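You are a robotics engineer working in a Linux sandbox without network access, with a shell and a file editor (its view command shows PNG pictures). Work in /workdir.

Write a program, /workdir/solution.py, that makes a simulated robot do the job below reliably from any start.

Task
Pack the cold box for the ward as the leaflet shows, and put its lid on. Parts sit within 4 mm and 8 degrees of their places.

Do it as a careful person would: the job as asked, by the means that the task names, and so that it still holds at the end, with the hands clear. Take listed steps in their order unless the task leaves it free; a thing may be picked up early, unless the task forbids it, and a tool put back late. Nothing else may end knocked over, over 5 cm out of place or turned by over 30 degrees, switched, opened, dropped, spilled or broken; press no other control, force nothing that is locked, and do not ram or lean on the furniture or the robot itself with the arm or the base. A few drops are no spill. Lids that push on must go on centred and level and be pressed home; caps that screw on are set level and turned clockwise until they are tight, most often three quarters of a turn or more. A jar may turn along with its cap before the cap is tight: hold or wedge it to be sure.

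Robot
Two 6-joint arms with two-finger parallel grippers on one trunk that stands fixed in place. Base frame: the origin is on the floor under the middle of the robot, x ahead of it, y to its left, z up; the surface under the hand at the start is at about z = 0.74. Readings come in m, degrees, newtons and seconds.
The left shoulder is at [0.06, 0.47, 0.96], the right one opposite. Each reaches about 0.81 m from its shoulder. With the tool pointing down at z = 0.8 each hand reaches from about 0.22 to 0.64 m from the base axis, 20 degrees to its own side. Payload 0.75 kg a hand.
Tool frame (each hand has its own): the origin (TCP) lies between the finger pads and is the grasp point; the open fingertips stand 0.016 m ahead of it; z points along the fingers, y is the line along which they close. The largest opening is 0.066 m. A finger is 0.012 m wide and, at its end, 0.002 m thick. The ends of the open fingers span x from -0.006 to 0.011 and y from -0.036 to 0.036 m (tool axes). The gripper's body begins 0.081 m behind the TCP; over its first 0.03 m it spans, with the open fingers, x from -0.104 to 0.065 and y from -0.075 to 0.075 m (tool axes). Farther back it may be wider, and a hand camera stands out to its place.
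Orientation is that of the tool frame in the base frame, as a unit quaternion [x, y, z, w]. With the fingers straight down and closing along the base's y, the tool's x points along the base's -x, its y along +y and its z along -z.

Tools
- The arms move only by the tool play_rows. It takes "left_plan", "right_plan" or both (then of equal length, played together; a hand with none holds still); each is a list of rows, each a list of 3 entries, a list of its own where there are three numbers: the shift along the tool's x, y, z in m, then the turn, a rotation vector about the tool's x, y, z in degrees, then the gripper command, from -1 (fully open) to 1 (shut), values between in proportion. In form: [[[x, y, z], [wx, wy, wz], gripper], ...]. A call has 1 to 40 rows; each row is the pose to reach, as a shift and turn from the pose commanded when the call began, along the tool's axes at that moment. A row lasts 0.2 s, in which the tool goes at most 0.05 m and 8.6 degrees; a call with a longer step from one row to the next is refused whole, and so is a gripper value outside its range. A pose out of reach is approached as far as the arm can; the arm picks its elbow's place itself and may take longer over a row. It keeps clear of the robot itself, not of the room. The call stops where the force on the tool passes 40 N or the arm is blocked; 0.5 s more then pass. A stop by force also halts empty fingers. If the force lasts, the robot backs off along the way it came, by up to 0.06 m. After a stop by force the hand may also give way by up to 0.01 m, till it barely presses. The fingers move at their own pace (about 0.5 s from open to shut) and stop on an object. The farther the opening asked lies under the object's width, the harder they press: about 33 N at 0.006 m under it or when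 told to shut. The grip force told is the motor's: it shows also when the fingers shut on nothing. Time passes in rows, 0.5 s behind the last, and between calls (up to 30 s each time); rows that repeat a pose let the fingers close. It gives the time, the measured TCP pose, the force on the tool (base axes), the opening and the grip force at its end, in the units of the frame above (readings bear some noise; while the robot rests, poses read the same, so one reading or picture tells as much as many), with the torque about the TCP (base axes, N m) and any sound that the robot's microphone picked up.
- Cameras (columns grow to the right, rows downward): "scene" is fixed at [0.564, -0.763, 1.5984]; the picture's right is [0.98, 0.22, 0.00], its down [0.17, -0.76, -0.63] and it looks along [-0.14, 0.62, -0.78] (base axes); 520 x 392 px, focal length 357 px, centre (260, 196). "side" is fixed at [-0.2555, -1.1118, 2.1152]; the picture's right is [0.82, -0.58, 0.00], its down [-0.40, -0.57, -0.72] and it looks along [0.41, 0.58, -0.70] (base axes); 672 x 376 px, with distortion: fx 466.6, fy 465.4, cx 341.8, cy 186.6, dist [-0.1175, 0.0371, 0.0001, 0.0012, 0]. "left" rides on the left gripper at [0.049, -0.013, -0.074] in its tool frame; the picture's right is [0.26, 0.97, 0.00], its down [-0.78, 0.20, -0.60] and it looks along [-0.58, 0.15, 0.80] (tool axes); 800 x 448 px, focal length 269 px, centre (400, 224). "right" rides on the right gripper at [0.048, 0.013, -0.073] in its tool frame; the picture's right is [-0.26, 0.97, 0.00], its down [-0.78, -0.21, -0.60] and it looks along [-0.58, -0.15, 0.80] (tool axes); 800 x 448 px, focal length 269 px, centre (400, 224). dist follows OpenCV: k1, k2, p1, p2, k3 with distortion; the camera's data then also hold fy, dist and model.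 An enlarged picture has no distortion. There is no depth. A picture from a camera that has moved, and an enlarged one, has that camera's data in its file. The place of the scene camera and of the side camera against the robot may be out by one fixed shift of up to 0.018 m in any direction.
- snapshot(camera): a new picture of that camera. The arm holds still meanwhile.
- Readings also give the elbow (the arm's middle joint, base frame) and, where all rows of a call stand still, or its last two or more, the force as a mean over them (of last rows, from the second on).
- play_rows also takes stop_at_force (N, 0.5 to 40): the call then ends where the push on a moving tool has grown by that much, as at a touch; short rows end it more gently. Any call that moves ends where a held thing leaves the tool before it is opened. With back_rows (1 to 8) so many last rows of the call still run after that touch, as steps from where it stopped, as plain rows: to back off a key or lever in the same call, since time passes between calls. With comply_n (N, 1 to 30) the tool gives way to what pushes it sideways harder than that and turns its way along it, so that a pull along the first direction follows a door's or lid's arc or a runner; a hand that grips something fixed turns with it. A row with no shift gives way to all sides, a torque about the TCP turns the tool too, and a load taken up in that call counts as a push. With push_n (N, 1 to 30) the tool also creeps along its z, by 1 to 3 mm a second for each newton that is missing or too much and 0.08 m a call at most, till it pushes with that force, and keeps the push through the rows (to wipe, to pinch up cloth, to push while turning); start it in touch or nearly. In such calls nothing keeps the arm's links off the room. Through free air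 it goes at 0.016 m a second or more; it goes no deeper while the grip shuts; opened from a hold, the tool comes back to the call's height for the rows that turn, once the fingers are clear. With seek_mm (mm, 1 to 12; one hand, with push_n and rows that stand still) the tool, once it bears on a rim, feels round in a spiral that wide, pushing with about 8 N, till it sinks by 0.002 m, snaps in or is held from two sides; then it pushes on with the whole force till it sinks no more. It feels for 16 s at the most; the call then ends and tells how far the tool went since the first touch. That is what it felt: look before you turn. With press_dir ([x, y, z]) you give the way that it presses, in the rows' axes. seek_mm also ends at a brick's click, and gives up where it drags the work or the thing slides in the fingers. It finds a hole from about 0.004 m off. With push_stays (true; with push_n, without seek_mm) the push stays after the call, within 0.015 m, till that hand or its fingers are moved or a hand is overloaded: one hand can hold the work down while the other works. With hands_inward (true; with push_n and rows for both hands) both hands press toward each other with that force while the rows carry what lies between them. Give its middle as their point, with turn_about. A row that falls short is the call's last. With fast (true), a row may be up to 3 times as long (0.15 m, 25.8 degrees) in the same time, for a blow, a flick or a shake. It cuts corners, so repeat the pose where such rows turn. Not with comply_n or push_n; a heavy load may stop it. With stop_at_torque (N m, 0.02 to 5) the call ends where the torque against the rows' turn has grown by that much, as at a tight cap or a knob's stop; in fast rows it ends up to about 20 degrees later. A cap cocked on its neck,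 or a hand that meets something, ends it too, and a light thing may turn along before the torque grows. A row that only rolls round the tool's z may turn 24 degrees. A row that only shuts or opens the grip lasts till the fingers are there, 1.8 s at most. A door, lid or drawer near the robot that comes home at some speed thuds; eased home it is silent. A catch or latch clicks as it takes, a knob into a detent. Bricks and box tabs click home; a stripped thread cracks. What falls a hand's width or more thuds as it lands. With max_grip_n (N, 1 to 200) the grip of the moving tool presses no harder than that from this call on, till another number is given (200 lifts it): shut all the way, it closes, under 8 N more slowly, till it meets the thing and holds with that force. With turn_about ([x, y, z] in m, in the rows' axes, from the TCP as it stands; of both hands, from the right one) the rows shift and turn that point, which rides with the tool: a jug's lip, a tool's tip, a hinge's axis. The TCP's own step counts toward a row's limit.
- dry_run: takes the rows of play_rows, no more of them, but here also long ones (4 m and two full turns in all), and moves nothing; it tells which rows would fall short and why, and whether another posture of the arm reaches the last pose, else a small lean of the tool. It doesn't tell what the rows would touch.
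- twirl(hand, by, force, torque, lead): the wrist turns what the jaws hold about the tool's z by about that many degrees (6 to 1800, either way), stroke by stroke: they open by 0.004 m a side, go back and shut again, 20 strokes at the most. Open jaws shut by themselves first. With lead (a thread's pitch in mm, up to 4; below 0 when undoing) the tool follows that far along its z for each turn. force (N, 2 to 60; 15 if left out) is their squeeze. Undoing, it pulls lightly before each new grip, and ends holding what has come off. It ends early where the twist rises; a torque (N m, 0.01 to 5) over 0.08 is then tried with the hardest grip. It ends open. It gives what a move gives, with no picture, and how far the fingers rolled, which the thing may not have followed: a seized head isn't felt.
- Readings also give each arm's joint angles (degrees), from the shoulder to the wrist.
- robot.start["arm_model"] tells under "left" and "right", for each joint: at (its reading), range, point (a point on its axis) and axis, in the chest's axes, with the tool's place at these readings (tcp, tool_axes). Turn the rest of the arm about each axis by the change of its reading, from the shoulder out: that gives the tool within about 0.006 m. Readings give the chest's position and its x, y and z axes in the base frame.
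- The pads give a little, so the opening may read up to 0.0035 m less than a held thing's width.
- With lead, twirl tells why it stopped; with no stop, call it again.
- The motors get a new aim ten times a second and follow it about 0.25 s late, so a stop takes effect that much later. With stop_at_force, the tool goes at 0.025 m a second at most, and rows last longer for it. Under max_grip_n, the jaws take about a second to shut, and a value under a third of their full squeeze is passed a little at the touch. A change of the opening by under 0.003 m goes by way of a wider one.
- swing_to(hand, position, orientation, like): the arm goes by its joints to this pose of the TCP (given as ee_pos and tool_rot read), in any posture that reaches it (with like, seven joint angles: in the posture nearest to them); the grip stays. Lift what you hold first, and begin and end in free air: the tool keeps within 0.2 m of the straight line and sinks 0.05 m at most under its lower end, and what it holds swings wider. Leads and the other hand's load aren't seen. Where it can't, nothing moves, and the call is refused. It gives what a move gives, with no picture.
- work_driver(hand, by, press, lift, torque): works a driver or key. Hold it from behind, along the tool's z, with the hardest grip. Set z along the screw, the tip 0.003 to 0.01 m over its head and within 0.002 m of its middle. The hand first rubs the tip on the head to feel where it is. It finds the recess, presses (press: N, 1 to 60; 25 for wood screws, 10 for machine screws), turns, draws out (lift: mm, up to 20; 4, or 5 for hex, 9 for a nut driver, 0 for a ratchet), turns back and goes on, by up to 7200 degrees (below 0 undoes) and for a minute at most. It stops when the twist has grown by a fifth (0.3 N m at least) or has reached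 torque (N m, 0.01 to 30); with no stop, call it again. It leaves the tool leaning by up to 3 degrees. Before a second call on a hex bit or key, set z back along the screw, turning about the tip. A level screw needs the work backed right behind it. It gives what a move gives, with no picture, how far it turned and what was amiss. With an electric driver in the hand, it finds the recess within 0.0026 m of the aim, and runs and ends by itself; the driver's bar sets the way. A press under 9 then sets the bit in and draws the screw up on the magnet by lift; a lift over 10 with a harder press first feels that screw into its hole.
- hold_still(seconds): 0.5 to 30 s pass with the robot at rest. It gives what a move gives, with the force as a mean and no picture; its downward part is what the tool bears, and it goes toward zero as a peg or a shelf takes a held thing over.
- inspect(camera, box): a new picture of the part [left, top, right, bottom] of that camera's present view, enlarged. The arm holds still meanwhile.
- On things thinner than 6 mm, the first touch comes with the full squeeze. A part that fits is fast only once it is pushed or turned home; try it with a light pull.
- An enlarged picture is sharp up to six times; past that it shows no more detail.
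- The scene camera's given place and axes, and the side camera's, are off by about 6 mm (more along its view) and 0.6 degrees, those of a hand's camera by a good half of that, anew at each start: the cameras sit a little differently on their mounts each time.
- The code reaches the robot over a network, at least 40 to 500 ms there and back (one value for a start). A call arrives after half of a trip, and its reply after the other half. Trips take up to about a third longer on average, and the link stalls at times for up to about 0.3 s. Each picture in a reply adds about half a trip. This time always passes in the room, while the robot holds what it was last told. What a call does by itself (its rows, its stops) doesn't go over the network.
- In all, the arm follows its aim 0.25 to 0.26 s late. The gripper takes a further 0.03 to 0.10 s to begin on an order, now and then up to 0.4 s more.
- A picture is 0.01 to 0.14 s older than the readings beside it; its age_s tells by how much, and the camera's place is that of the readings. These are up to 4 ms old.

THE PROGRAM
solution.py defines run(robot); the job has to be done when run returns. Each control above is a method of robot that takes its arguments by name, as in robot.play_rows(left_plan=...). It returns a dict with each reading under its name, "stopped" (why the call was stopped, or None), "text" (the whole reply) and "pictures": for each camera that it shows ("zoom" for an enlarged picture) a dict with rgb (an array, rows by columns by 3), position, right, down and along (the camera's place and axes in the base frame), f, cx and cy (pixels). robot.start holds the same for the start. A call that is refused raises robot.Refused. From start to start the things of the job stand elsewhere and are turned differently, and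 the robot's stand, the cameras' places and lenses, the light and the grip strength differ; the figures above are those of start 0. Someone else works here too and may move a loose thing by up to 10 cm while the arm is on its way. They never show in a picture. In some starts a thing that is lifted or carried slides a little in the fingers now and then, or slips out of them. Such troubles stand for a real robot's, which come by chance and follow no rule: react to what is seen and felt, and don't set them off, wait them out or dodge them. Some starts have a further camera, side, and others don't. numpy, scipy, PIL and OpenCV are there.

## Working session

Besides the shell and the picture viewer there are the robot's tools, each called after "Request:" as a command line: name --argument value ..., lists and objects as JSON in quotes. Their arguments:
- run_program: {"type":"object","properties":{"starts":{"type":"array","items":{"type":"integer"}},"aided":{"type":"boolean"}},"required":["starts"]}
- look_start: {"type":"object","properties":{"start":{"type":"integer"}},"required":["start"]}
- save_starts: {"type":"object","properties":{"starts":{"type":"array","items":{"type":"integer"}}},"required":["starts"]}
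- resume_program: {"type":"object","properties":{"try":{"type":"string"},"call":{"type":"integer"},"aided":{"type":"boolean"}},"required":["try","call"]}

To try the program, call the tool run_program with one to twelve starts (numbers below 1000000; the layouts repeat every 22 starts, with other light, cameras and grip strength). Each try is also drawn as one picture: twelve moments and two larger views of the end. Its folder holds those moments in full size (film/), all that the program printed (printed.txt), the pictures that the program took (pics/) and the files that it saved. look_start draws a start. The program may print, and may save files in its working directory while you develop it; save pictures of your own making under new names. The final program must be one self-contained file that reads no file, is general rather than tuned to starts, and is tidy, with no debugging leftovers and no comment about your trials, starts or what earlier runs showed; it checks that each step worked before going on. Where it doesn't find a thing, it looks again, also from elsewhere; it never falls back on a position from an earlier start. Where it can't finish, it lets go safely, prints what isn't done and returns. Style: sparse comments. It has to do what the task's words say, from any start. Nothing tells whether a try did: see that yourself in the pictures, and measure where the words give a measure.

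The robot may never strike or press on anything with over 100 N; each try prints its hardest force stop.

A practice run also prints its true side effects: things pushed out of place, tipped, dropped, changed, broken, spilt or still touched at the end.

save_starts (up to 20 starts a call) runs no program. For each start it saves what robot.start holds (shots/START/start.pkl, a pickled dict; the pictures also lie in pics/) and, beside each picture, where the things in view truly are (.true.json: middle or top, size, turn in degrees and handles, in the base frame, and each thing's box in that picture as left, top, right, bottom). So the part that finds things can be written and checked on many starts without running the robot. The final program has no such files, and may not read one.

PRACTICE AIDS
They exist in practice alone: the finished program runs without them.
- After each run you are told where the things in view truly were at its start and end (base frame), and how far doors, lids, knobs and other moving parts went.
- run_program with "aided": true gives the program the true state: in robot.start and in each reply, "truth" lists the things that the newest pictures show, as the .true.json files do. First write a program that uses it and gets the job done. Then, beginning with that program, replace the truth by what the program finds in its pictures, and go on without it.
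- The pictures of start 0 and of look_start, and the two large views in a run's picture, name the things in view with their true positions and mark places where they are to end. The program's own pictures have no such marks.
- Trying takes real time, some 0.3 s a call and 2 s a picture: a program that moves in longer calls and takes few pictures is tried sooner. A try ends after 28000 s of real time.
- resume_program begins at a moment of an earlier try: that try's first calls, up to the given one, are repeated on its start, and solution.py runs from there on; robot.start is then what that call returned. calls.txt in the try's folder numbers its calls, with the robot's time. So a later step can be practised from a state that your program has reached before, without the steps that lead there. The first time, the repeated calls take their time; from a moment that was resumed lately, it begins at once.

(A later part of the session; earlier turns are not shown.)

```bash
cd /workdir && cat src/a_geom.py src/b_vision.py
```

```text
"""Packs the cold box as its leaflet shows: cool packs, insert, vials, logger, lid."""
import contextlib
import functools
import itertools

import cv2
import numpy as np
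from scipy.spatial import ConvexHull
from scipy.spatial.transform import Rotation

TABLE = 0.74
UP = np.array([0.0, 0.0, 1.0])
norm = np.linalg.norm


# ---------------------------------------------------------------- geometry

def pose(p=(0, 0, 0), R=None):
    T = np.eye(4)
    T[:3, 3] = p
    if R is not None:
        T[:3, :3] = R
    return T


def rot(axis, deg):
    c, s = np.cos(np.radians(deg)), np.sin(np.radians(deg))
    i, j = {"x": (1, 2), "y": (2, 0), "z": (0, 1)}[axis]
    T = np.zeros(np.shape(deg) + (4, 4)) + np.eye(4)
    T[..., i, i] = T[..., j, j] = c
    T[..., j, i], T[..., i, j] = s, -s
    return T


def at(x, y, z, yaw=0.0):
    return pose((x, y, z)) @ rot("z", yaw)


def inv(T):
    return pose(-T[:3, :3].T @ T[:3, 3], T[:3, :3].T)


def xf(T, P):
    if T.ndim > 2:
        return np.asarray(P) @ T[..., :3, :3].swapaxes(-1, -2) + T[..., None, :3, 3]
    return np.asarray(P) @ T[:3, :3].T + T[:3, 3]


def expm(w):
    return cv2.Rodrigues(np.asarray(w, float))[0]


def logm(R):
    return Rotation.from_matrix(R).as_rotvec()


def shifted(T, d):
    T = T.copy()
    T[..., :3, 3] += d
    return T


def raised(T, dz):
    return shifted(T, np.multiply.outer(dz, UP))


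def backed(T, d):
    return shifted(T, -d * T[..., :3, 2])


def blend(A, B, t):
    return pose(A[:3, 3] + t * (B[:3, 3] - A[:3, 3]), expm(t * logm(B[:3, :3] @ A[:3, :3].T)) @ A[:3, :3])


def gap(A, B):
    """Distance in m and angle in degrees between two poses."""
    return norm(A[:3, 3] - B[:3, 3]), np.degrees(norm(logm(A[:3, :3] @ B[:3, :3].T)))


def yaw_of(T):
    return np.degrees(np.arctan2(T[1, 0] - T[0, 1], T[0, 0] + T[1, 1]))


def tilt_of(T):
    return np.degrees(np.arccos(np.clip(T[..., 2, 2], -1, 1)))


def wrap(deg):
    return (deg + 180) % 360 - 180


def unit(v):
    return v / np.maximum(norm(v, axis=-1, keepdims=True), 1e-12)


def turned(T, point, a, b):
    """A pose turned about one of its own points, so that its direction a comes to lie along b."""
    a = T[:3, :3] @ a
    R = expm(unit(np.cross(a, b)) * np.arccos(np.clip(a @ b, -1, 1))) @ T[:3, :3]
    return pose(xf(T, point) - R @ point, R)


def turned_over(T, length):
    """A part's frame with its ends exchanged and, if it lies, the same side up."""
    return T @ pose((0, 0, length)) @ rot("x" if abs(T[2, 0]) > abs(T[2, 1]) else "y", 180)


def ring(r, z, n=40, x=0.0, y=0.0):
    a = np.arange(n) * 2 * np.pi / n
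    return np.stack([x + r * np.cos(a), y + r * np.sin(a), np.full(n, z)], 1)


def rounded(hx, hy, r, z, x=0.0, y=0.0, n=5):
    out = []
    for k, (sx, sy) in enumerate([(1, 1), (-1, 1), (-1, -1), (1, -1)]):
        a = np.radians(90 * k + np.linspace(0, 90, n))
        out.append(np.stack([x + sx * (hx - r) + r * np.cos(a), y + sy * (hy - r) + r * np.sin(a), np.full(n, z)], 1))
    return np.vstack(out)


def subdivided(P, step=0.02):
    """A closed curve with further points on its long sides, and the side that each point lies on."""
    sides = np.roll(P, -1, 0) - P
    pieces = 1 + (norm(sides, axis=1) / step).astype(int)
    k = np.repeat(np.arange(len(P)), pieces)
    return P[k] + ((np.arange(len(k)) - (np.cumsum(pieces) - pieces)[k]) / pieces[k])[:, None] * sides[k], k


def corners(lo, hi):
    return np.array(list(itertools.product(*zip(lo, hi))), float)


def filleted(hx, hy, z0, z1, r, fillet):
    layers = []
    for a in np.radians([0, 30, 60, 90]):
        inset, rise = fillet * (1 - np.sin(a)), fillet * (1 - np.cos(a))
        layers += [rounded(hx - inset, hy - inset, max(r - inset, 1e-5), z) for z in (z0 + rise, z1 - rise)]
    return np.vstack(layers)


def planes(P):
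    """Half-spaces n.x + d <= 0 of the convex hull of the points."""
    return np.unique(ConvexHull(P).equations.round(6), axis=0)


def prism(hx, hy, z0, z1, r=0.0, x=0.0, y=0.0, n=5):
    return np.vstack([rounded(hx, hy, max(r, 1e-5), z, x, y, n) for z in (z0, z1)])


def drum(r, z0, z1):
    return np.vstack([ring(r, z0), ring(r, z1)])


def lattice(C, counts):
    """Points on the faces of a solid with eight corners."""
    t = np.stack(np.meshgrid(*[np.linspace(0, 1, n) for n in counts], indexing="ij"), -1).reshape(-1, 3)
    t = t[((t == 0) | (t == 1)).any(1)]
    return np.where(corners((0, 0, 0), (1, 1, 1)) > 0, t[:, None], 1 - t[:, None]).prod(2) @ C


def distance(P, slabs):
    """Signed distance from points to upright slabs (hx, hy, z0, z1, corner radius, x, y)."""
    hx, hy, z0, z1, r, x, y = slabs.T
    dx, dy = np.abs(P[:, :1] - x) - hx + r, np.abs(P[:, 1:2] - y) - hy + r
    dz = np.maximum(z0 - P[:, 2:], P[:, 2:] - z1)
    flat = np.hypot(np.maximum(dx, 0), np.maximum(dy, 0)) + np.minimum(np.maximum(dx, dy), 0) - r
    return (np.hypot(np.maximum(flat, 0), np.maximum(dz, 0)) + np.minimum(np.maximum(flat, dz), 0)).min(1)


def moved(T, solids, grow=0.0):
    M = inv(T)
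    return [S @ M - [0, 0, 0, grow] for S in solids]


def hidden(eye, P, solids, skip=0.0015):
    """Whether the sight line from the eye to each point passes through a solid."""
    out = np.zeros(len(P), bool)
    D = P - eye
    end = 1 - skip / norm(D, axis=1)
    for S in solids:
        a, b = S[:, :3] @ eye + S[:, 3], D @ S[:, :3].T
        t = -a / np.where(np.abs(b) < 1e-12, 1e-12, b)
        enter = np.maximum(np.where(b < 0, t, 0).max(1), 0)
        leave = np.minimum(np.where(b >= 0, t, 1).min(1), end)
        out |= enter < leave
    return out


# ---------------------------------------------------------------- pictures

# Each colour is a stretch in the plane of log(R/G) and log(B/G), with its width.
COLOURS = {
    "blue": ((-0.12, 0.29), (-0.62, 0.52), 0.065),
    "cyan": ((-0.30, 0.10), (-0.72, 0.22), 0.035),
    "board": ((-0.19, 0.15), (-0.33, 0.21), 0.035),
    "yellow": ((0.1, -0.48), (0.26, -2.2), 0.09),
    "pale yellow": ((0.075, -0.23), (0.12, -0.45), 0.05),
    "orange": ((0.27, -0.28), (0.67, -1.05), 0.11),
    "grey": ((-0.02, 0.02), (0.05, -0.04), 0.07),
}
BRIGHT = ("cyan", "yellow", "orange")
SHADES = {"foam": (0.0, 0.8), "dark": (0.0, 0.58), "black": (0.0, 0.42), "white": (0.55, 9.0)}


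def chroma(rgb):
    L = np.log(rgb + 6.0)
    return L[..., 0] - L[..., 1], L[..., 2] - L[..., 1]


def white_point(rgb):
    """Tint and brightness of the light grey surfaces in a picture."""
    x = rgb[::4, ::4].reshape(-1, 3).astype(np.float32)
    c = np.stack(chroma(x), 1)
    grey = (x.max(1) > 90) & (np.abs(c).max(1) < 0.25)
    ok = grey & (x.max(1) < 245)
    if ok.sum() < 50:
        return np.array([0.0, -0.05, 150.0])
    return np.append(np.median(c[ok], 0), max(np.median(x[ok, 1]), 0.78 * np.percentile(x[grey, 1], 85)))


class View:
    def __init__(self, pic, T=None, white=None, blockers=()):
        self.rgb = np.asarray(pic["rgb"], np.float32)
        self.f, self.c = pic["f"], np.array([pic["cx"], pic["cy"]]) - 0.5
        self.T = camera_pose(pic) if T is None else T
        self.white = white_point(self.rgb) if white is None else white
        self.blockers = list(blockers)
        self.size = np.array(self.rgb.shape[1::-1])
        self.smooth = cv2.GaussianBlur(self.rgb, (0, 0), 0.7)
        self.maps = {}

    @property
    def eye(self):
        return self.T[:3, 3]

    def project(self, P):
        Q = (np.asarray(P) - self.eye) @ self.T[:3, :3]
        return self.c + self.f * Q[..., :2] / np.maximum(Q[..., 2:], 1e-3)

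    def depth(self, P):
        return (np.asarray(P) - self.eye) @ self.T[:3, 2]

    def rays(self, uv):
        d = (np.asarray(uv, float) - self.c) / self.f
        return np.concatenate([d, np.ones_like(d[..., :1])], -1) @ self.T[:3, :3].T

    def on_plane(self, uv, z):
        d = self.rays(uv)
        return self.eye + d * (z - self.eye[2]) / np.minimum(d[..., 2:], -1e-3)

    def inside(self, P, margin=3):
        uv = self.project(P)
        return (self.depth(P) > 0.02) & ((uv > margin) & (uv < self.size - 1 - margin)).all(-1)

    def sees(self, P, others=()):
        return self.inside(P) & ~hidden(self.eye, P, self.blockers + list(others))

    def likeness(self, rgb, name):
        """How much pixels look like one of the colours named, allowing for channels that are burnt out."""
        out = [self.nearness(rgb, n) for n in name.split("|")]
        out += [self.nearness(rgb * (1 + np.clip(rgb - 225, 0, 25) / 80), n) for n in name.split("|") if n in BRIGHT]
        return np.max(out, 0)

    def nearness(self, rgb, name):
        u, v = chroma(rgb)
        if name == "glossy cyan":
            u, v = u - self.white[0], v - self.white[1]
            return np.clip((-u - 1.6 * v - 0.035 - 2 / (rgb[..., 1] + 6)) / 0.06, 0, 1) * (v > -0.06) * (u < -0.08)
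        a, b, width = COLOURS.get(name, COLOURS["grey"])
        u, v, du, dv = u - self.white[0] - a[0], v - self.white[1] - a[1], b[0] - a[0], b[1] - a[1]
        t = np.clip((u * du + v * dv) / (du * du + dv * dv), 0, 1)
        light = rgb.max(-1) / self.white[2]
        if name in SHADES:
            width = width + 3.0 / (rgb[..., 1] + 6)
        p = np.exp(-((u - t * du) ** 2 + (v - t * dv) ** 2) / (2 * width ** 2))
        lo, hi = SHADES.get(name, (0.2, 9.0))
        return p * np.clip((light - lo) / 0.1 + 1, 0, 1) * np.clip((hi - light) / 0.1, 0, 1)

    def colour(self, name):
        if name not in self.maps:
            self.maps[name] = self.likeness(self.smooth, name).astype(np.float32)
        return self.maps[name]

    def share(self, name, P, least=0.3):
        """The share of the points at which the picture has this colour."""
        return (sample(self.colour(name), self.project(P)) > least).mean()


def camera_pose(pic):
    U, _, V = np.linalg.svd(np.stack([pic["right"], pic["down"], pic["along"]], 1))
    return pose(pic["position"], U @ V)


def sample(image, uv):
    uv = np.asarray(uv, np.float32)
    flat = uv.reshape(-1, uv.shape[-2], 2)
    out = cv2.remap(image, flat, None, cv2.INTER_LINEAR, borderMode=cv2.BORDER_REPLICATE)
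    return out.reshape(uv.shape[:-1] + image.shape[2:])


# ---------------------------------------------------------------- fitting shapes to edges

class Edge:
    """The outline of a convex part, or a closed curve on a face (counter-clockwise about its normal)."""

    def __init__(self, points, inner, outer=None, normal=None, line=False, shade=0, extra=False, keep=None, glossy=False):
        self.points, self.inner, self.outer = np.asarray(points, float), inner, outer
        self.normal = None if normal is None else np.broadcast_to(np.asarray(normal, float), self.points.shape)
        self.line, self.shade, self.extra, self.keep, self.glossy = line, shade, extra, keep, glossy

    def samples(self, view, T, spacing):
        """Points in the part's frame, their pixels and the outward normals in the picture."""
        order = np.arange(len(self.points))
        if self.normal is None:
            order = order[view.depth(xf(T, self.points)) > 0.005]
            if len(order) < 3:
                return np.zeros((0, 3)), np.zeros((0, 2)), np.zeros((0, 2))
            order = order[cv2.convexHull(view.project(xf(T, self.points[order])).astype(np.float32), returnPoints=False).ravel()[::-1]]
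        A, source = subdivided(self.points[order])
        W, after = xf(T, A), np.roll(np.arange(len(A)), -1)
        uv, front = view.project(W), view.depth(W) > 0.005
        shown = np.clip(uv, 0, view.size)
        run = np.concatenate([[0], np.cumsum(norm(shown[after] - shown, axis=1) * (front & front[after]))])
        count = int(np.clip(run[-1] / spacing, 12, 220))
        s = (np.arange(count) + 0.5) * run[-1] / count
        k = np.clip(np.searchsorted(run, s) - 1, 0, len(A) - 1)
        P = A[k] + ((s - run[k]) / np.maximum(run[k + 1] - run[k], 1e-9))[:, None] * (A[after[k]] - A[k])
        d, sight = unit(uv[after[k]] - uv[k]), unit(xf(inv(T), view.eye) - P)
        ok = front[k] & front[after[k]] & (self.keep is None or self.keep(P, sight))
        if self.normal is not None:
            ok &= (sight * self.normal[source[k]]).sum(1) > 0.15
        return P[ok], view.project(xf(T, P[ok])), np.stack([-d[ok, 1], d[ok, 0]], 1)


class Shape:
    def __init__(self, edges, solids, centre):
        self.edges, self.solids, self.centre = edges, solids, np.asarray(centre, float)


def find_steps(view, edge, uv, n, reach):
    """Offset along each normal at which the picture shows this edge, how clearly, and whether its colour spills over."""
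    s = np.arange(-reach - 4, reach + 5.0)
    far = sample(view.smooth, uv[:, None] + np.arange(-reach - 4, reach + 15.0)[:, None] * n[:, None])
    C, spill = far[:, :len(s)], np.zeros(len(uv), bool)
    u, v = chroma(C)
    if edge.line:
        peak = cv2.GaussianBlur((C[..., 0] + C[..., 1]) / 2 - C[..., 2], (0, 0), 1.2, sigmaY=1e-3)[:, 3:-3]
        strength = np.maximum(peak[:, 1:-1], 0)
        score = np.clip(strength / 30, 0, 1) * np.clip((view.white[1] - v[:, 4:-4]) / 0.3, 0, 1)
    else:
        peak = norm(C[:, 4:-2] - C[:, 2:-4], axis=2)
        strength = peak[:, 1:-1]
        like = view.likeness(far if edge.glossy else C, edge.inner)
        score = 1.0
        if edge.glossy:
            gain = np.cumsum(1.4 * like - 0.4, 1)
            ahead = np.max([gain[:, 6 + k:len(s) - 2 + k] for k in range(13)], 0) - gain[:, 6:len(s) - 2]
            score, spill, like = np.exp(-ahead / 1.5), like[:, reach + 7:reach + 10].mean(1) > 0.5, like[:, :len(s)]
        score = score * np.maximum(like[:, 2:-6], like[:, 1:-7])
        if edge.outer:
            score = score * view.likeness(C[:, 7:-1], edge.outer)
        elif not edge.shade:
            score = score * (1 - 0.9 * np.minimum(like[:, 8:], like[:, 6:-2]))
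        if edge.shade:
            grey = C.mean(2)
            score = score * np.clip(edge.shade * (grey[:, 2:-6] - grey[:, 6:-2]) / (0.1 * grey[:, 4:-4] + 4), 0, 1)
        else:
            score = score * np.sqrt(np.clip(strength / (0.25 * C[:, 4:-4].mean(2) + 8), 0, 1))
        if edge.inner not in SHADES:
            strength = strength * np.hypot(u[:, 5:-3] - u[:, 3:-5], v[:, 5:-3] - v[:, 3:-5])
    a, b, c = peak[:, :-2], peak[:, 1:-1], peak[:, 2:]
    score = score * ((b >= a) & (b > c))
    rank = score * np.sqrt(strength) * np.exp(-0.5 * (s[4:-4] / (0.9 * reach)) ** 2)
    i, j = np.arange(len(uv)), rank.argmax(1)
    a, b, c = a[i, j], b[i, j], c[i, j]
    return s[4 + j] + np.clip(0.5 * (a - c) / np.minimum(a - 2 * b + c, -1e-6), -1, 1), score[i, j], spill


def measure(view, shape, T, reach, others=(), spacing=4):
    """Visible edge points of a shape, where the picture shows them, their normals and weights."""
    solids = moved(T, shape.solids, -0.0017) + list(others)
    out = []
    for edge in shape.edges:
        P, uv, n = edge.samples(view, T, spacing)
        ok = view.sees(xf(T, P), solids)
        if ok.any():
            P, uv, n = P[ok], uv[ok], n[ok]
            offset, score, spill = find_steps(view, edge, uv, n, reach)
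            if edge.glossy and edge.extra:
                score = score * (np.abs(unit(view.eye - xf(T, P)) @ T[:3, 0]) > 0.16)
            ok = (score > 0.2) | spill | (not edge.extra)
            out.append((P[ok], (uv + offset[:, None] * n)[ok], n[ok], 1.0 * (score[ok] > 0.2)))
    if not out:
        return np.zeros((0, 3)), np.zeros((0, 2)), np.zeros((0, 2)), np.zeros(0)
    return tuple(np.concatenate(x) for x in zip(*out))


class Fit:
    def __init__(self, T, count, total, info):
        self.T, self.count, self.total, self.info = T, count, total, info
        self.share = count / max(total, 1)
        self.merit = count * self.share ** 2

    def good(self, share=0.5, count=25):
        return self.share >= share and self.count >= count


def spread(shift, height, tilt, yaw):
    """Information matrix of a pose that is known within so many m and degrees."""
    return np.diag(1 / np.array([shift, shift, height, *np.radians([tilt, tilt, yaw])]) ** 2)


def fit(views, shape, T, info, others=(), doubt=0.008, prior=None):
    """Pose of a shape that suits its edges in the views and a prior belief; T may be off by doubt."""
    prior = T if prior is None else prior
    widest = max(doubt * v.f / max(v.depth(xf(T, shape.centre)), 0.05) for v in views)
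    for reach in [r for r in (40, 27, 18, 12, 8) if r < 1.25 * widest] + [5, 3, 3]:
        found = [(v,) + measure(v, shape, T, reach, others) for v in views]
        for _ in range(4):
            centre = xf(T, shape.centre)
            e = np.concatenate([centre - xf(prior, shape.centre), logm(T[:3, :3] @ prior[:3, :3].T)])
            H, g, count, total = info.copy(), -info @ e, 0, 0
            for view, P, target, n, w in found:
                W = xf(T, P)
                uv = view.project(W)
                r = (n * (target - uv)).sum(1)
                dz = -(n * (uv - view.c)).sum(1, keepdims=True)
                G = np.hstack([n * view.f, dz]) @ view.T[:3, :3].T / view.depth(W)[:, None]
                J = np.hstack([G, np.cross(W - centre, G)])
                k = w / (1 + (r / (0.3 * reach)) ** 2) ** 2 / (0.5 * reach) ** 2
                H, g = H + (J.T * k) @ J, g + J.T @ (k * r)
                count, total = count + int(((np.abs(r) < 1.3) & (w > 0)).sum()), total + len(r)
            d = np.linalg.solve(H, g)
            R = expm(d[3:]) @ T[:3, :3]
            T = pose(centre + d[:3] - R @ shape.centre, R)
    return Fit(T, count, total, H - info)
```

```bash
cd /workdir && cat src/c_parts.py src/d_arm.py
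```

```text
# ---------------------------------------------------------------- the hand and the parts

DOWN = rot("y", 180)
PAD_X = 0.002
TIPS = np.array([(-0.0045, 0, 0.015), (0.0095, 0, 0.015)])
BODY = [corners((-0.033, -0.077, -0.102), (0.033, 0.077, -0.074)),
        corners((0.03, -0.036, -0.115), (0.067, 0.036, -0.066)),
        corners((-0.104, -0.026, -0.138), (-0.033, 0.026, -0.092)),
        corners((-0.036, -0.036, -0.24), (0.036, 0.036, -0.1))]
BODY_POINTS = np.vstack([lattice(C, n) for C, n in zip(BODY, [(4, 9, 2), (3, 4, 3), (4, 3, 3), (3, 3, 5)])])
HAND_BALLS = [(0, 0, -0.01), (0, 0, -0.15), (0.045, 0, -0.09), (-0.078, 0, -0.115)] + [(0, y, z) for y in (-0.05, 0, 0.05) for z in (-0.05, -0.09)]
WEDGE = np.array([p for x0, x1 in ((-0.021, -0.001), (0.018, 0.0086)) for y0, y1 in ((0.003, -0.0008), (0.0235, 0.0006))
                  for p in ((x0, y0, -0.037), (x1, y1, 0.0145))])
KNUCKLE = corners((-0.027, 0.003, -0.078), (0.022, 0.0265, -0.036))
LUMP = np.array([(0.018 + x, y, z - 0.049) for x, z, _ in ring(0.0115, 0, 8) for y in (0.004, 0.0265)])
FINGER_POINTS = np.vstack([lattice(WEDGE, (4, 2, 9)), TIPS, TIPS - (0, 0, 0.004), lattice(KNUCKLE, (4, 3, 3)), LUMP])


def both_fingers(P, opening):
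    return [(P + [0, opening / 2, 0]) * [1, side, 1] for side in (1, -1)]


HAND_CORNERS = np.vstack(BODY[:3] + both_fingers(TIPS, 0.066))


def finger_solids(opening):
    return [planes(P) for C in (WEDGE, KNUCKLE, LUMP) for P in both_fingers(C, opening)]


def hand_points(opening):
    return np.vstack(both_fingers(FINGER_POINTS, opening) + [BODY_POINTS])


def fingertips(opening):
    edges = [Edge(P, "black", keep=lambda P, _: P[:, 2] > -0.012) for P in both_fingers(np.array(
        [(x, y, 0.014) for x in (-0.00095, 0.0086) for y in (-0.00075, 0.00045)]
        + [(-0.0124, 0.0022, -0.02), (0.0141, 0.0022, -0.02), (-0.015, 0.0161, -0.02), (0.0151, 0.0161, -0.02)]), opening)]
    return Shape(edges, [], (0, 0, 0))


class Kind(Shape):
    """A part's looks and bulk, and how it is held. Its frame has the origin in the middle of its foot."""

    def __init__(self, name, count, edges, slabs, markers, paint, turns, spots, lowest, pitches, lying=()):
        self.slabs = np.array([s + (0.0,) * (7 - len(s)) for s in slabs])
        outlines = [prism(*s, n=3) for s in self.slabs]
        self.points = np.unique(np.vstack(outlines).round(4), axis=0)
        self.foot = self.points[self.points[:, 2] == 0]
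        self.height, self.radius = self.points[:, 2].max(), norm(self.points[:, :2], axis=1).max()
        self.skin = np.vstack([lattice(corners(P.min(0), P.max(0)), 2 + (np.ptp(P, axis=0) / 0.02).astype(int)) for P in outlines])
        super().__init__(edges, [planes(P) for P in outlines], (0, 0, 0.7 * self.height))
        self.name, self.count, self.markers, self.paint, self.turns = name, count, markers.split(), paint, turns
        self.rests = [np.eye(4)] + [pose((0, 0, z)) @ rot(axis, angle) @ pose((0, 0, -self.height / 2)) for z, axis, angle in lying]
        self.widths = np.array([width for _, width in spots])
        self.pitches, self.round = np.asarray(pitches, float), len(spots) > 16
        G = np.array([T for T, _ in spots])[:, None] @ DOWN @ rot("y", -self.pitches) @ pose((-PAD_X, 0, -0.005))
        lift = np.maximum(lowest - xf(G, TIPS)[..., 2].min(-1), 0) - np.interp(np.abs(self.pitches), (105, 112, 127, 135), (0, 0.02, 0.023, 0.029))
        way = np.where(np.abs(self.pitches[:, None]) < 40, G[..., :3, 2], UP)
        self.grasps = shifted(G, way * lift[..., None] / way[..., 2:])
        usable = [[distance(xf(g, hand_points(w + 0.012)), self.slabs).min() > 0.001 for g in row]
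                  for row, w in zip(self.grasps, self.widths)]
        self.effort = np.where(usable, (G[..., 2, 1] / 0.09) ** 2, np.inf)

    def levelled(self, T):
        """The nearest pose in which the part rests on level ground."""
        up = T[2, :3]
        down = unit(up * [1, 1, 0]) if self.turns > 2 and abs(up[2]) < 0.7 else np.sign(up) * (np.abs(up) == np.abs(up).max())
        return turned(T, self.centre, down, UP)

    def squared(self, hold, point):
        """A pose in the hand after the pads have centred the part at this point of it."""
        across = hold[1, :3]
        hold = turned(hold, point, unit(across * [1, 1, 0] if self.round else np.rint(across * [1, 1, 0])), np.array([0.0, 1, 0]))
        return shifted(hold, xf(hold, point) * [0, -1, 0])


def around(z, width, step):
    return [(at(0, 0, z, a), width) for a in range(0, 360, step)]


def outward(n=40):
    return ring(1.0, 0.0, n)


TILTS, ALL_TILTS = np.arange(-52.5, 53, 7.5), np.arange(-135, 136, 7.5)
RIM, FLOOR, RIBS, FOAM, SOCKET, PLUG = 0.1, 0.016, 0.068, 0.0298, 0.022, 0.008
HOLES, SLOT = [(0.03, 0.03), (-0.03, 0.03), (-0.03, -0.03)], (0.03, -0.03)
SHELL = np.vstack([subdivided(rounded(0.106, 0.076, 0.014, z))[0] for z in (0, RIM)])
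PACK_BODY = filleted(0.0098, 0.057, 0, 0.0566, 0.005, 0.0046)
LOGGER_BODY = filleted(0.015, 0.006, 0, 0.06, 0.0029, 0.0022)
FOAM_BODY = prism(0.0625, 0.0585, 0, FOAM, 0.0078)
POST = np.vstack([drum(0.0079, FOAM, 0.0705), ring(0.0064, 0.072)])
PACK_CAP = np.vstack([drum(0.0084, 0.0566, 0.0715), ring(0.0074, 0.0725)])
VIAL_CAP = np.vstack([drum(0.011, 0.055, 0.0573), ring(0.0103, 0.058)])
HANDLE = np.vstack([prism(0.0358, 0.0083, 0.0435, 0.0455), prism(0.0353, 0.0078, 0.045, 0.046),
                    prism(0.0342, 0.0065, 0.0222, 0.04)])


def clear_of_label(P, sight):
    """Seen along its wall, the edge of the label would pass for the wall's foot."""
    return (P[:, 2] > 0.002) | (P[:, 1] > -0.07) | (np.abs(sight[:, 1]) > 0.3)


def insert_edges(faint):
    return ([Edge(rounded(0.01924, 0.0086, 0.0024, 0.03, *SLOT), "yellow", None, UP, line=True),
             Edge(FOAM_BODY, "foam", extra=faint), Edge(POST, "white", "foam", extra=faint)]
            + [Edge(ring(0.016, FOAM, 40, *xy), "foam", "foam", UP, shade=-1, extra=faint) for xy in HOLES])


BOX = Kind(
    "cold box", 1,
    [Edge(SHELL, "blue", keep=clear_of_label), Edge(rounded(0.0921, 0.0622, 0.0002, RIM)[::-1], "blue", "grey", UP)],
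    [(0.008, 0.062, 0, RIM, 0, x, 0) for x in (-0.098, 0.098)] + [(0.092, 0.008, 0, RIM, 0, 0, y) for y in (-0.068, 0.068)]
    + [(0.008, 0.008, 0, RIM, 0.008, x, y) for x in (-0.096, 0.096) for y in (-0.066, 0.066)] + [(0.09, 0.06, 0, FLOOR)],
    "blue", [(SHELL, 1), (rounded(0.092, 0.062, 0.001, RIM), 0)], 2,
    [(at(x, y, 0.086, a), 0.016) for x in (-0.04, 0, 0.04) for y in (-0.068, 0.068) for a in (0, 180)]
    + [(at(x, 0, 0.086, a), 0.016) for x in (-0.098, 0.098) for a in (90, 270)], 0.076, np.arange(-30, 31, 7.5))
PACK = Kind(
    "cool pack", 2,
    [Edge(PACK_BODY, "glossy cyan", keep=lambda P, _: P[:, 2] > 0.045, glossy=True),
     Edge(PACK_BODY, "glossy cyan", keep=lambda P, _: P[:, 2] <= 0.045, glossy=True, extra=True),
     Edge(PACK_CAP, "grey", "glossy cyan|board", extra=True)]
    + [Edge(PACK_CAP, "grey", "grey", shade=s, extra=True) for s in (1, -1)],
    [(0.0099, 0.057, 0, 0.0566, 0.005), (0.0084, 0.0084, 0.0566, 0.074, 0.0084)],
    "cyan", [(PACK_BODY, 1), (PACK_CAP, 0)], 2, around(0.066, 0.0168, 15), 0.0585, np.arange(-90, 91, 7.5),
    [(0.01, "y", 90), (0.057, "x", 90)])
INSERT = Kind(
    "vial insert", 1, insert_edges(False),
    [(0.0625, 0.0585, 0, FOAM, 0.0078), (0.0079, 0.0079, FOAM, 0.072, 0.0079)],
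    "dark foam", [(FOAM_BODY, 1), (POST, 0), (rounded(0.02, 0.012, 0.002, FOAM, 0.03, -0.034), 0)], 1,
    around(0.057, 0.0158, 15), 0.04, TILTS)
VIAL = Kind(
    "vial", 3,
    [Edge(VIAL_CAP, "orange"), Edge(ring(0.0151, 0.0262), "orange", "grey", outward(), extra=True),
     Edge(ring(0.0151, 0.0363)[::-1], "orange", "grey", outward()[::-1], extra=True)],
    [(0.015, 0.015, 0, 0.042, 0.015), (0.0103, 0.0103, 0.042, 0.058, 0.0103)],
    "orange", [(drum(0.015, 0, 0.026), 0), (drum(0.015, 0.026, 0.036), 1), (drum(0.015, 0.036, 0.042), 0), (VIAL_CAP, 1)], 24,
    around(0.036, 0.03, 15), SOCKET + 0.003, ALL_TILTS, [(0.015, "y", 90)])
LOGGER = Kind(
    "logger", 1, [Edge(LOGGER_BODY, "yellow|pale yellow")], [(0.015, 0.006, 0, 0.06, 0.0029)], "yellow", [(LOGGER_BODY, 1)], 2,
    [(at(0, 0, 0.046, a), 0.03 if a % 180 else 0.012) for a in range(0, 360, 90)], SOCKET + 0.008, ALL_TILTS,
    [(0.006, "x", -90), (0.015, "y", 90)])
LID = Kind(
    "lid", 1,
    [Edge(rounded(0.106, 0.076, 0.014, 0.0222), "white", None, UP, shade=1), Edge(HANDLE, "blue"),
     Edge(prism(0.106, 0.076, 0.0085, 0.0222, 0.014), "grey", "board|blue", extra=True)],
    [(0.106, 0.076, PLUG, 0.0222, 0.014), (0.0342, 0.0065, 0.0222, 0.046), (0.088, 0.058, 0, PLUG)],
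    "blue", [(HANDLE, 1)], 2, [(T @ rot("x", a), w) for T, w in around(0.035, 0.014, 180) for a in (0, -7, 7, -14, 14)], 0.026, np.arange(-37.5, 38, 7.5))
PACKED_INSERT = Shape(insert_edges(True), INSERT.solids, INSERT.centre)
KINDS = [BOX, LID, INSERT, PACK, VIAL, LOGGER]
TOPS = {PACK: ("glossy cyan", lattice(corners((-0.004, -0.048, 0.0566), (0.004, 0.048, 0.0566)), (2, 12, 1))),
        VIAL: ("orange", ring(0.007, 0.058, 12)), LOGGER: ("yellow", lattice(corners((-0.011, -0.003, 0.06), (0.011, 0.003, 0.06)), (6, 2, 1)))}
DISPLAY = np.array([[[(x, 0, z) for x in np.linspace(-0.008, 0.008, 5)] for z in rows] for rows in ((0.042, 0.051), (0.009, 0.036))])
PRINT = np.array([[[(0, side * y, band + z) for y in np.linspace(0.028, 0.0385, 8)] for side in (1, -1) for z in np.linspace(0, 0.008, 4)]
                  for band in (0.033, 0.0156)])
FACES = {LOGGER: (0.06, np.array([0, 0.006, 0]), DISPLAY), PACK: (0.0566, np.array([0.0098, 0, 0]), PRINT)}


class Part:
    def __init__(self, kind, T):
        self.kind, self.T = kind, T
        self.seat = self.in_box = self.seen = None
        self.misses = np.zeros(kind.effort.shape)

    @property
    def centre(self):
        return xf(self.T, (0, 0, self.kind.height / 2))

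    def solids(self, grow=0.0):
        return moved(self.T, self.kind.solids, grow)


# ---------------------------------------------------------------- finding parts

def in_work_area(P):
    return (P[..., 0] > 0.2) & (P[..., 0] < 0.8) & (np.abs(P[..., 1]) < 0.8)


def open_pixels(view, z, others):
    """Where the picture shows the work area at this height with nothing known in front of it."""
    w, h = view.size // 5
    uv = (np.stack(np.meshgrid(np.arange(w), np.arange(h)), -1).reshape(-1, 2) + 0.5) * view.size / (w, h) - 0.5
    P = view.on_plane(uv, z)
    ok = in_work_area(P)
    ok[ok] = ~hidden(view.eye, P[ok], view.blockers + list(others))
    return cv2.resize(ok.reshape(h, w).astype(np.float32), tuple(view.size), interpolation=cv2.INTER_LINEAR) > 0.9


def match(view, kind, signed, poses):
    """Slides each pose till its painted silhouette covers the kind's colour; gives (score, pose), best first."""
    uv = np.vstack([view.project(xf(T, P)) for T in poses[::2] for P, _ in kind.paint])
    middle, half = (uv.min(0) + uv.max(0)) / 2, min(np.ptp(uv, axis=0).max() / 2, 500)
    k = min(1.0, 20 / half)
    n, slide = int(2 * half * k) + 10, int(0.7 * half * k) + 2
    origin = middle * k - n / 2
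    small = cv2.resize(signed, None, fx=k, fy=k, interpolation=cv2.INTER_AREA)
    shift = np.c_[np.eye(2), slide - origin - (k - 1) / 2]
    window = cv2.warpAffine(small, shift, (n + 2 * slide,) * 2)
    out = []
    for T in poses:
        paint = np.zeros((n, n), np.uint8)
        for P, value in kind.paint[::1 if xf(inv(T), view.eye)[2] > 0.03 else -1]:
            outline = np.clip(view.project(xf(T, P)) * k - origin, -500, 500)
            cv2.fillConvexPoly(paint, cv2.convexHull((outline * 16).astype(np.int32)), value, shift=4)
        template = 2.0 * paint.astype(np.float32) - cv2.dilate(paint, np.ones((7, 7)))
        scores = cv2.matchTemplate(window, template, cv2.TM_CCORR) / max(np.abs(template).sum(), 1)
        _, score, _, place = cv2.minMaxLoc(scores)
        c = xf(T, kind.centre)
        out.append((score, shifted(T, view.on_plane(view.project(c) + (np.array(place) - slide) / k, c[2]) - c)))
    return sorted(out, key=lambda x: -x[0])


def blobs(view, kind, others, z):
    """Patches of a kind's colour that are about its size: where they are, and a map that is positive on them."""
    free = open_pixels(view, z - 0.01, others)
    size = np.prod(np.sort(np.ptp(next(P for P, value in kind.paint if value), axis=0))[1:])
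    for marker in kind.markers:
        signed = (2 * view.colour(marker) - 1) * free
        mask = cv2.morphologyEx((signed > 0).astype(np.uint8), cv2.MORPH_CLOSE, np.ones((3, 3)))
        _, _, stats, centres = cv2.connectedComponentsWithStats(mask)
        for i in 1 + np.argsort(-stats[1:, 4])[:10]:
            p = view.on_plane(centres[i], z)
            if stats[i, 4] >= 25 and 0.08 < stats[i, 4] * (view.depth(p) / view.f) ** 2 / size < 6:
                yield p, signed


def spot(view, kind, others=(), level=TABLE + 0.003, tilt=2.5, fallen=False):
    """Fits of the parts of one kind that a picture shows, apart from the solids known; fallen ones may stand on edge."""
    info, found = spread(0.02, 0.002 * tilt, tilt, 10), []
    for p, signed in blobs(view, kind, others, level + kind.height / 2):
        if any(norm(xf(F.T, kind.centre) - p) < kind.radius + 0.02 for F in found):
            continue
        for _ in range(3 if kind is BOX else 1):
            poses = [at(p[0], p[1], level, yaw) @ rest for rest in kind.rests[:2 + fallen]
                     for yaw in range(0, 360 // (kind.turns if rest is kind.rests[0] else 1), 15)]
            guesses = match(view, kind, signed, poses)
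            p = guesses[0][1][:3, 3]
        tried, fits = [], []
        for score, T in guesses:
            if score > max(0.25, guesses[0][0] - 0.2) and len(tried) < 4 and all(gap(T, U)[1] > 40 for U in tried):
                tried.append(T)
                fits.append(fit([view], kind, T, info, others, 0.003 + 0.15 * kind.radius))
        fits = [F for F in fits if F.good(0.55, 8 + kind.radius * view.f / view.depth(p) / 3)]
        if fits:
            found.append(max(fits, key=lambda F: F.merit))
    return found


# ---------------------------------------------------------------- the arms

UPPER, FOREARM, HAND = np.array([0.06, 0.0, 0.3]), 0.3, 0.1998
BEND = np.degrees(np.arctan2(UPPER[0], UPPER[2]))
JOINTS = "zyyzyz"
LONGEST = 0.602
PLATE = (0.157, 0.82)

# What may differ between the read and the true arm: joint zeros, give under load, and the hand's seat.
DOUBTS = np.array([0.7, 1.0, 1.0, 3.0, 3.0, 3.0] + [1.0, 1.0, 1.5, 1.5] + [0.004] * 3 + [0.008] * 3)

# How far a held part may have slid and swung, where the search for it begins, and the trust in what it finds.
LOAD_DOUBTS = [(0.0008, 0.5, 0.004, [0], 1.0), (0.002, 1.5, 0.007, [0], 0.9), (0.008, 10, 0.014, [0, -12, 12, -27, 27], 0.7)]


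class Stuck(Exception):
    pass


class Slipped(Exception):
    pass


def links(shoulder, q):
    """Frames behind each joint, and the tool's."""
    T, out = pose(shoulder), []
    for i, step in enumerate([(0, 0, 0), UPPER, (0, 0, 0), (0, 0, FOREARM), (0, 0, 0), (0, 0, HAND)]):
< truncated lines 278-301 >
...q[..., 3]), q[..., 4], np.abs(q[..., 5])
    cost = ((np.maximum(55 - elbow, 0) / 18) ** 2 + (np.maximum(42 - pitch, 0) / 14) ** 2 + (roll / 70) ** 2
            + (spin / 200) ** 2 + (np.maximum(spin - 145, 0) / 15) ** 2 + (np.maximum(pitch - 105, 0) / 10) ** 2
            + (np.maximum(lean - 60, 0) / 4) ** 2 + (np.maximum(40 - elbow, 0) / 6) ** 2)
    fine = ((short == 0) & (np.abs(q[..., 0]) < 115) & (lean < 74) & (elbow < 141) & (roll < 130)
            & (pitch > 14) & (pitch < 120) & (spin < 166))
    return np.where(fine, cost, np.inf)


def off_plate(T):
    """How far the hand keeps from the front and top of the robot's own base plate."""
    return norm(np.maximum(xf(T, HAND_CORNERS)[..., ::2] - PLATE, 0), axis=-1).min(-1)


def loads(q):
    """Gravity's lever on shoulder, elbow, forearm and wrist, about 1 at the most."""
    s1, s2 = np.sin(np.radians(q[..., 1] + BEND)), np.sin(np.radians(q[..., 1] + q[..., 2]))
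    c2, (_, _, _, s3, s4, _), (_, _, _, c3, c4, _) = (np.cos(np.radians(q[..., 1] + q[..., 2])),
                                                     np.moveaxis(np.sin(np.radians(q)), -1, 0), np.moveaxis(np.cos(np.radians(q)), -1, 0))
    out = s2 * c4 + c2 * c3 * s4
    return np.stack([0.62 * s1 + 0.42 * s2 + 0.07 * out, 0.9 * s2 + 0.15 * out, -s2 * s3 * s4, s2 * c3 * c4 + c2 * s4], -1)


def ease(n):
    t = np.arange(1, n + 1) / n
    return t * t * (3 - 2 * t)


class Arm:
    def __init__(self, robot, side):
        start = robot.start
        self.robot, self.side, self.sign = robot, side, 1 if side == "left" else -1
        self.shoulder = np.add(start["chest position"], start["arm_model"][side]["point"][1])
        self.errors = np.zeros(len(DOUBTS))
        self.held = self.hold = self.hold_seen = self.pinch = None
        self.read(start)
        self.aperture = self.opening
        self.given_mount = inv(self.nominal(self.q)) @ camera_pose(start["pictures"][side])
        self.mount = self.given_mount
        self.lens = View(start["pictures"][side])
        self.home = self.solve(self.station(0.34, 0.5, 1.02, -90, -10))[0]
        self.play = np.zeros(6)
        self.aim = self.nominal(self.order(self.q, self.play))

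    def nominal(self, q):
        return links(self.shoulder, q)[-1]

    def station(self, x, y, z, yaw, pitch):
        """A tool pose given for the left arm, mirrored for the right."""
        return at(x, y * self.sign, z, yaw * self.sign) @ DOWN @ rot("y", -pitch)

    def body(self, q=None):
        """Centres of balls of about 0.03 m that fill the forearm and the hand."""
        frames = links(self.shoulder, self.q if q is None else q)
        forearm = [(0, 0, z) for z in np.arange(0, FOREARM + 0.01, 0.05)]
        return np.concatenate([xf(frames[2], forearm), xf(frames[-1], HAND_BALLS)], -2)

    def read(self, reply):
        T = pose(reply[self.side + "_ee_pos"], Rotation.from_quat(reply[self.side + "_tool_rot"]).as_matrix())
        self.settle(T)
        self.opening = reply[self.side + "_grip_width"]

    def settle(self, T):
        q, short = joints(self.shoulder, T)
        self.q, self.overreach = q, T[:3, 3] - self.nominal(q)[:3, 3]

    def flex(self, q):
        out = self.errors[:6] + 0 * q
        out[..., 1:5] += self.errors[6:10] * loads(q)
        return out

    @property
    def seat(self):
        return pose(self.errors[10:13], expm(self.errors[13:16]))

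    def true(self, q):
        return self.nominal(q + self.flex(q)) @ self.seat

    @property
    def tool(self):
        return shifted(self.true(self.q), self.overreach)

    def solve(self, T):
        """Joint readings at which the tool truly has these poses, and by how much they are out of reach."""
        bent, short = joints(self.shoulder, T @ inv(self.seat))
        return bent - self.flex(bent - self.flex(bent)), short

    def strain(self, T):
        room = off_plate(T)
        return np.where(room < 0.032, np.inf, strain(*self.solve(T)) + (np.maximum(0.055 - room, 0) / 0.015) ** 2)

    def friction(self, q):
        """Sag and dead band of each joint, in degrees."""
        load = loads(q)[..., :1]
        return load * [0, 1.45, 0, 0, 0, 0] + [0, 0, 0.45, 0, 0, 0], load * [0, 0.9, 0, 0, 0, 0] + [0.19, 0, 0.29, 0.05, 0.04, 0.13]

    def order(self, q, play):
        sag, band = self.friction(q)
        return q - sag + band * play

    def send(self, poses, **options):
        D = inv(self.aim) @ np.array(poses)
        turns = Rotation.from_matrix(D[:, :3, :3]).as_rotvec(degrees=True)
        grip = float(np.clip(1 - self.aperture / 0.033, -1, 1))
        rows = [[d[:3, 3].tolist(), w.tolist(), grip] for d, w in zip(D, turns)]
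        reply = self.robot.play_rows(**{self.side + "_plan": rows}, **options)
        self.read(reply)
        self.aim = poses[-1]
        if reply["stopped"] or options:
            self.forget_aim()
        if self.held is not None and self.aperture == 0 and (self.opening < 0.005 or reply[self.side + "_finger_force"] < 3):
            raise Slipped
        return reply

    def forget_aim(self):
        self.play = np.zeros(6)
        self.aim = self.nominal(self.order(self.q, self.play))

    def follow(self, path, touching=False):
        """Goes through these joint readings, leading each joint by its dead band. False if stopped on the way."""
        before, last, play, poses = self.q, self.q, self.play, [self.aim]
        for q in path:
            play = np.clip(play + (q - last) / 0.08, -1, 1)
            T, last, A = self.nominal(self.order(q, play)), q, poses[-1]
            n = int(max(np.divide(gap(A, T), (0.048, 8.3)))) + 1
            poses += [blend(A, T, (k + 1) / n) for k in range(n)]
        poses = poses[1:]
        while poses:
            n = next((k for k, T in enumerate(poses[:40]) if gap(T, self.aim)[1] > 170), 40)
            if self.send(poses[:n])["stopped"]:
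                return False
            poses = poses[n:]
        self.play = play
        if not touching:
            sag, band = self.friction(self.q)
            left = np.clip((self.order(last, play) - self.q + sag) / band, -1, 1)
            self.play = np.where(((self.q - before) * play > 0.3) & (np.abs(play) == 1), play, left)
            self.aim = self.nominal(self.order(self.q, self.play))
        return True

    def line(self, goal, step=0.012, touching=False, lead=1.0):
        """A straight line of the true tool, at about this many m a row; all but the height is done after a share lead of it."""
        start = self.tool
        t = ease(int(max(np.divide(gap(start, goal), (step, 250 * step)))) + 2)
        poses = np.array([blend(start, goal, min(s / lead, 1)) for s in t])
        poses[:, 2, 3] = start[2, 3] + t * (goal[2, 3] - start[2, 3])
        return self.trace(poses, touching)

    def trace(self, poses, touching=False):
        return self.follow(np.unwrap(np.vstack([self.q, self.solve(poses)[0]]), period=360, axis=0)[1:], touching)

    def relax(self):
        """Takes the command back to where the arm has come to rest, so that it no longer presses."""
        A, B = self.aim, self.nominal(self.order(self.q, 0))
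        n = int(max(np.divide(gap(A, B), (0.01, 4)))) + 1
        self.send([blend(A, B, t) for t in ease(n)])
        self.forget_aim()

    def press(self, force, seconds, **options):
        down = inv(self.nominal(self.q))[:3, :3] @ -UP
        return self.send([self.aim] * int(5 * seconds), push_n=force, press_dir=down.tolist(), **options)

    def reach(self, goal):
        """Like line, with a correction; False if the hand is held up on the way."""
        for _ in range(2):
            if not self.line(goal, 0.008) or gap(self.tool, goal)[0] > 0.012:
                self.relax()
                return False
            if norm((self.tool - goal)[:3, 3] * [1, 1, 0.5]) < 0.0015:
                break
        return gap(self.tool, goal)[0] < 0.007

    def swing(self, stations):
        """Goes by the joints through these postures."""
        Q = np.vstack([self.q, stations])
        fine = np.vstack([a + np.linspace(0, 1, 12, endpoint=False)[:, None] * (b - a) for a, b in zip(Q, Q[1:])] + [Q[-1]])
        T = self.nominal(fine)
        steps = [max(np.divide(gap(A, B), (0.042, 7.6))) for A, B in zip(T, T[1:])]
        run = np.concatenate([[0], np.cumsum(np.maximum(steps, np.abs(np.diff(fine, axis=0)).max(1) / 12) + 1e-9)])
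        n = int(run[-1]) + 4
        speed = np.cumsum(np.minimum(np.minimum(np.arange(1, n + 1) / 2, (np.arange(n, 0, -1) / 4) ** 1.5), 1))
        return self.follow(np.stack([np.interp(speed / speed[-1] * run[-1], run, x) for x in fine.T], 1))

    def grip(self, aperture):
        self.aperture = float(np.clip(aperture, 0, 0.066))
        self.send([self.aim] * 3)

    def solids(self, grow=0.0):
        return moved(self.tool, finger_solids(self.opening) + [planes(C) for C in BODY], grow)

    def picture(self):
        pic = self.robot.snapshot(camera=self.side)["pictures"][self.side]
        self.settle(camera_pose(pic) @ inv(self.given_mount))
        view = View(pic, self.tool @ self.mount)
        view.arm, view.q, view.opening = self, self.q, self.opening
        self.place(view)
        return view

    def would_see(self, q, points, solids):
        self.lens.q, self.lens.opening = q, self.opening
        self.place(self.lens)
        load = [] if self.held is None else moved(self.true(q) @ self.hold, self.held.kind.solids, 0.004)
        return self.lens.sees(points, solids + load)

    def place(self, view):
        """Sets a picture's pose by the present calibration."""
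        T = self.true(view.q)
        view.T, view.blockers = T @ self.mount, moved(T, finger_solids(view.opening), 0.002)

    def see_load(self, view, others):
        """Measures how the held part sits in the hand; False if the picture does not show it there."""
        kind, tool = self.held.kind, self.true(view.q)
        T = tool @ self.hold
        pinch, axes = xf(T, self.pinch), np.array([np.cross(tool[:3, 1], T[:3, 2]), tool[:3, 1], T[:3, 2]])
        lever = np.kron(np.eye(2), axes)
        lever[:3, 3:] = np.cross(pinch - xf(T, kind.centre), axes)
        best, most = None, 0
        for slide, swing, doubt, starts, trust in LOAD_DOUBTS[not self.hold_seen:]:
            doubts = [slide, 0.0006, slide, *np.radians([0.8, swing, 2 * swing if kind.round else 0.8])]
            info = lever.T @ np.diag(1 / np.square(doubts)) @ lever
            for angle in starts:
                swung = pose(pinch, expm(np.radians(angle) * axes[1])) @ pose(-pinch) @ T
                F = fit([view], kind, swung, info, others, doubt)
                pierced = distance(xf(inv(F.T) @ tool, hand_points(view.opening + 0.004)), kind.slabs).min() < -0.003
                if best is None or trust * F.merit > most and not pierced:
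                    best, most = F, trust * F.merit
            if best.share > 0.8 or best.total < 20:
                break
        if DEBUG: DEBUG("load", self, view, best)
        if best.good(0.6, 15) or best.good(0.45, 100):
            self.hold, self.hold_seen = inv(tool) @ best.T, True
            return True
        return best.total < 20

    def find_fingers(self, views):
        """Corrects the camera's mount by where its pictures show the fingertips."""
        seen = [View({"rgb": v.rgb, "f": v.f, "cx": v.c[0] + 0.5, "cy": v.c[1] + 0.5}, self.given_mount) for v in views]
        tips, info = fingertips(views[0].opening), spread(0.006, 0.006, 0.2, 0.2)
        for far in (0.008, 0.015):
            guesses = [fit(seen[:2], tips, pose(d), info, doubt=0.005, prior=np.eye(4))
                       for d in itertools.product((-far, 0, far), (-far, 0, far), (-0.6 * far, 0.6 * far))]
            F = fit(seen, tips, max(guesses, key=lambda F: F.merit).T, info, doubt=0.002, prior=np.eye(4))
            if DEBUG: DEBUG("fingers", F.count, F.share, F.T[:3, 3])
            if F.good(0.5, 40):
                self.mount = inv(F.T) @ self.given_mount
            if F.good(0.7, 40):
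                return


class Calibration:
    """Learns the arms' errors from pictures of the box, which stands level on the table."""

    def __init__(self, arms):
        self.arms, self.places, self.sightings = arms, [], []
        self.box_moved()

    def box_moved(self):
        self.fresh = True

    @property
    def box(self):
        x, y, yaw = self.places[-1]
        return at(x, y, TABLE, np.degrees(yaw))

    def add(self, view, F):
        if self.fresh:
            self.places.append(np.array([*F.T[:2, 3], np.radians(yaw_of(F.T))]))
            self.fresh = False
        k = len(self.places) - 1
        if any(s[0] is view.arm and s[2] == k and np.abs(s[1] - view.q).max() < 7 for s in self.sightings):
            return
        lever = np.eye(6)
        lever[:3, 3:] = np.cross(np.eye(3), view.eye - xf(F.T, BOX.centre)).T
        doubt = lever @ np.linalg.inv(F.info + spread(1, 1, 90, 90)) @ lever.T + np.linalg.inv(spread(0.0012, 0.0012, 0.3, 0.3))
        turn = 180 * (abs(wrap(yaw_of(F.T) - np.degrees(self.places[k][2]))) > 90)
        self.sightings.append((view.arm, view.q, k, rot("z", turn) @ inv(F.T) @ view.T, np.linalg.inv(np.linalg.cholesky(doubt))))
        self.solve()

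    def solve(self):
        m = len(DOUBTS)
        weights = np.concatenate([1 / DOUBTS ** 2] * 2 + [np.full(3 * len(self.places), 1e-3)])
        for step in range(4):
            H = np.diag(weights)
            g = -weights * np.concatenate([a.errors for a in self.arms] + [np.zeros(3 * len(self.places))])
            for arm, q, k, camera, whiten in self.sightings:
                frames = np.array(links(arm.shoulder, q + arm.flex(q)))
                tool, (x, y, yaw) = frames[-1] @ arm.seat, self.places[k]
                model, seen = tool @ arm.mount, at(x, y, TABLE, np.degrees(yaw)) @ camera
                p, R = model[:3, 3], tool[:3, :3].T
                axes = np.array([T[:3, "xyz".index(a)] for T, a in zip(frames, JOINTS)])
                own = np.radians(np.hstack([np.cross(axes, p - frames[:6, :3, 3]), axes]))
                own = np.vstack([own, own[1:5] * loads(q)[:, None], np.hstack([R, 0 * R]), np.hstack([np.cross(R, p - tool[:3, 3]), R])])
                J, i = np.zeros((6, len(H))), m * self.arms.index(arm)
                J[:, i:i + m] = own.T
                J[:, 2 * m + 3 * k:2 * m + 3 * k + 3] = -np.array([[1, 0, 0, 0, 0, 0], [0, 1, 0, 0, 0, 0], [y - p[1], p[0] - x, 0, 0, 0, 1]]).T
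                J, r = whiten @ J, whiten @ np.concatenate([seen[:3, 3] - p, logm(seen[:3, :3] @ model[:3, :3].T)])
                w = 1 / (1 + r @ r / 20) if step else 1.0
                H, g = H + w * J.T @ J, g + w * J.T @ r
            d = np.linalg.solve(H, g)
            for i, arm in enumerate(self.arms):
                arm.errors = arm.errors + d[m * i:m * i + m]
            self.places = list(np.array(self.places) + d[2 * m:].reshape(-1, 3))
```

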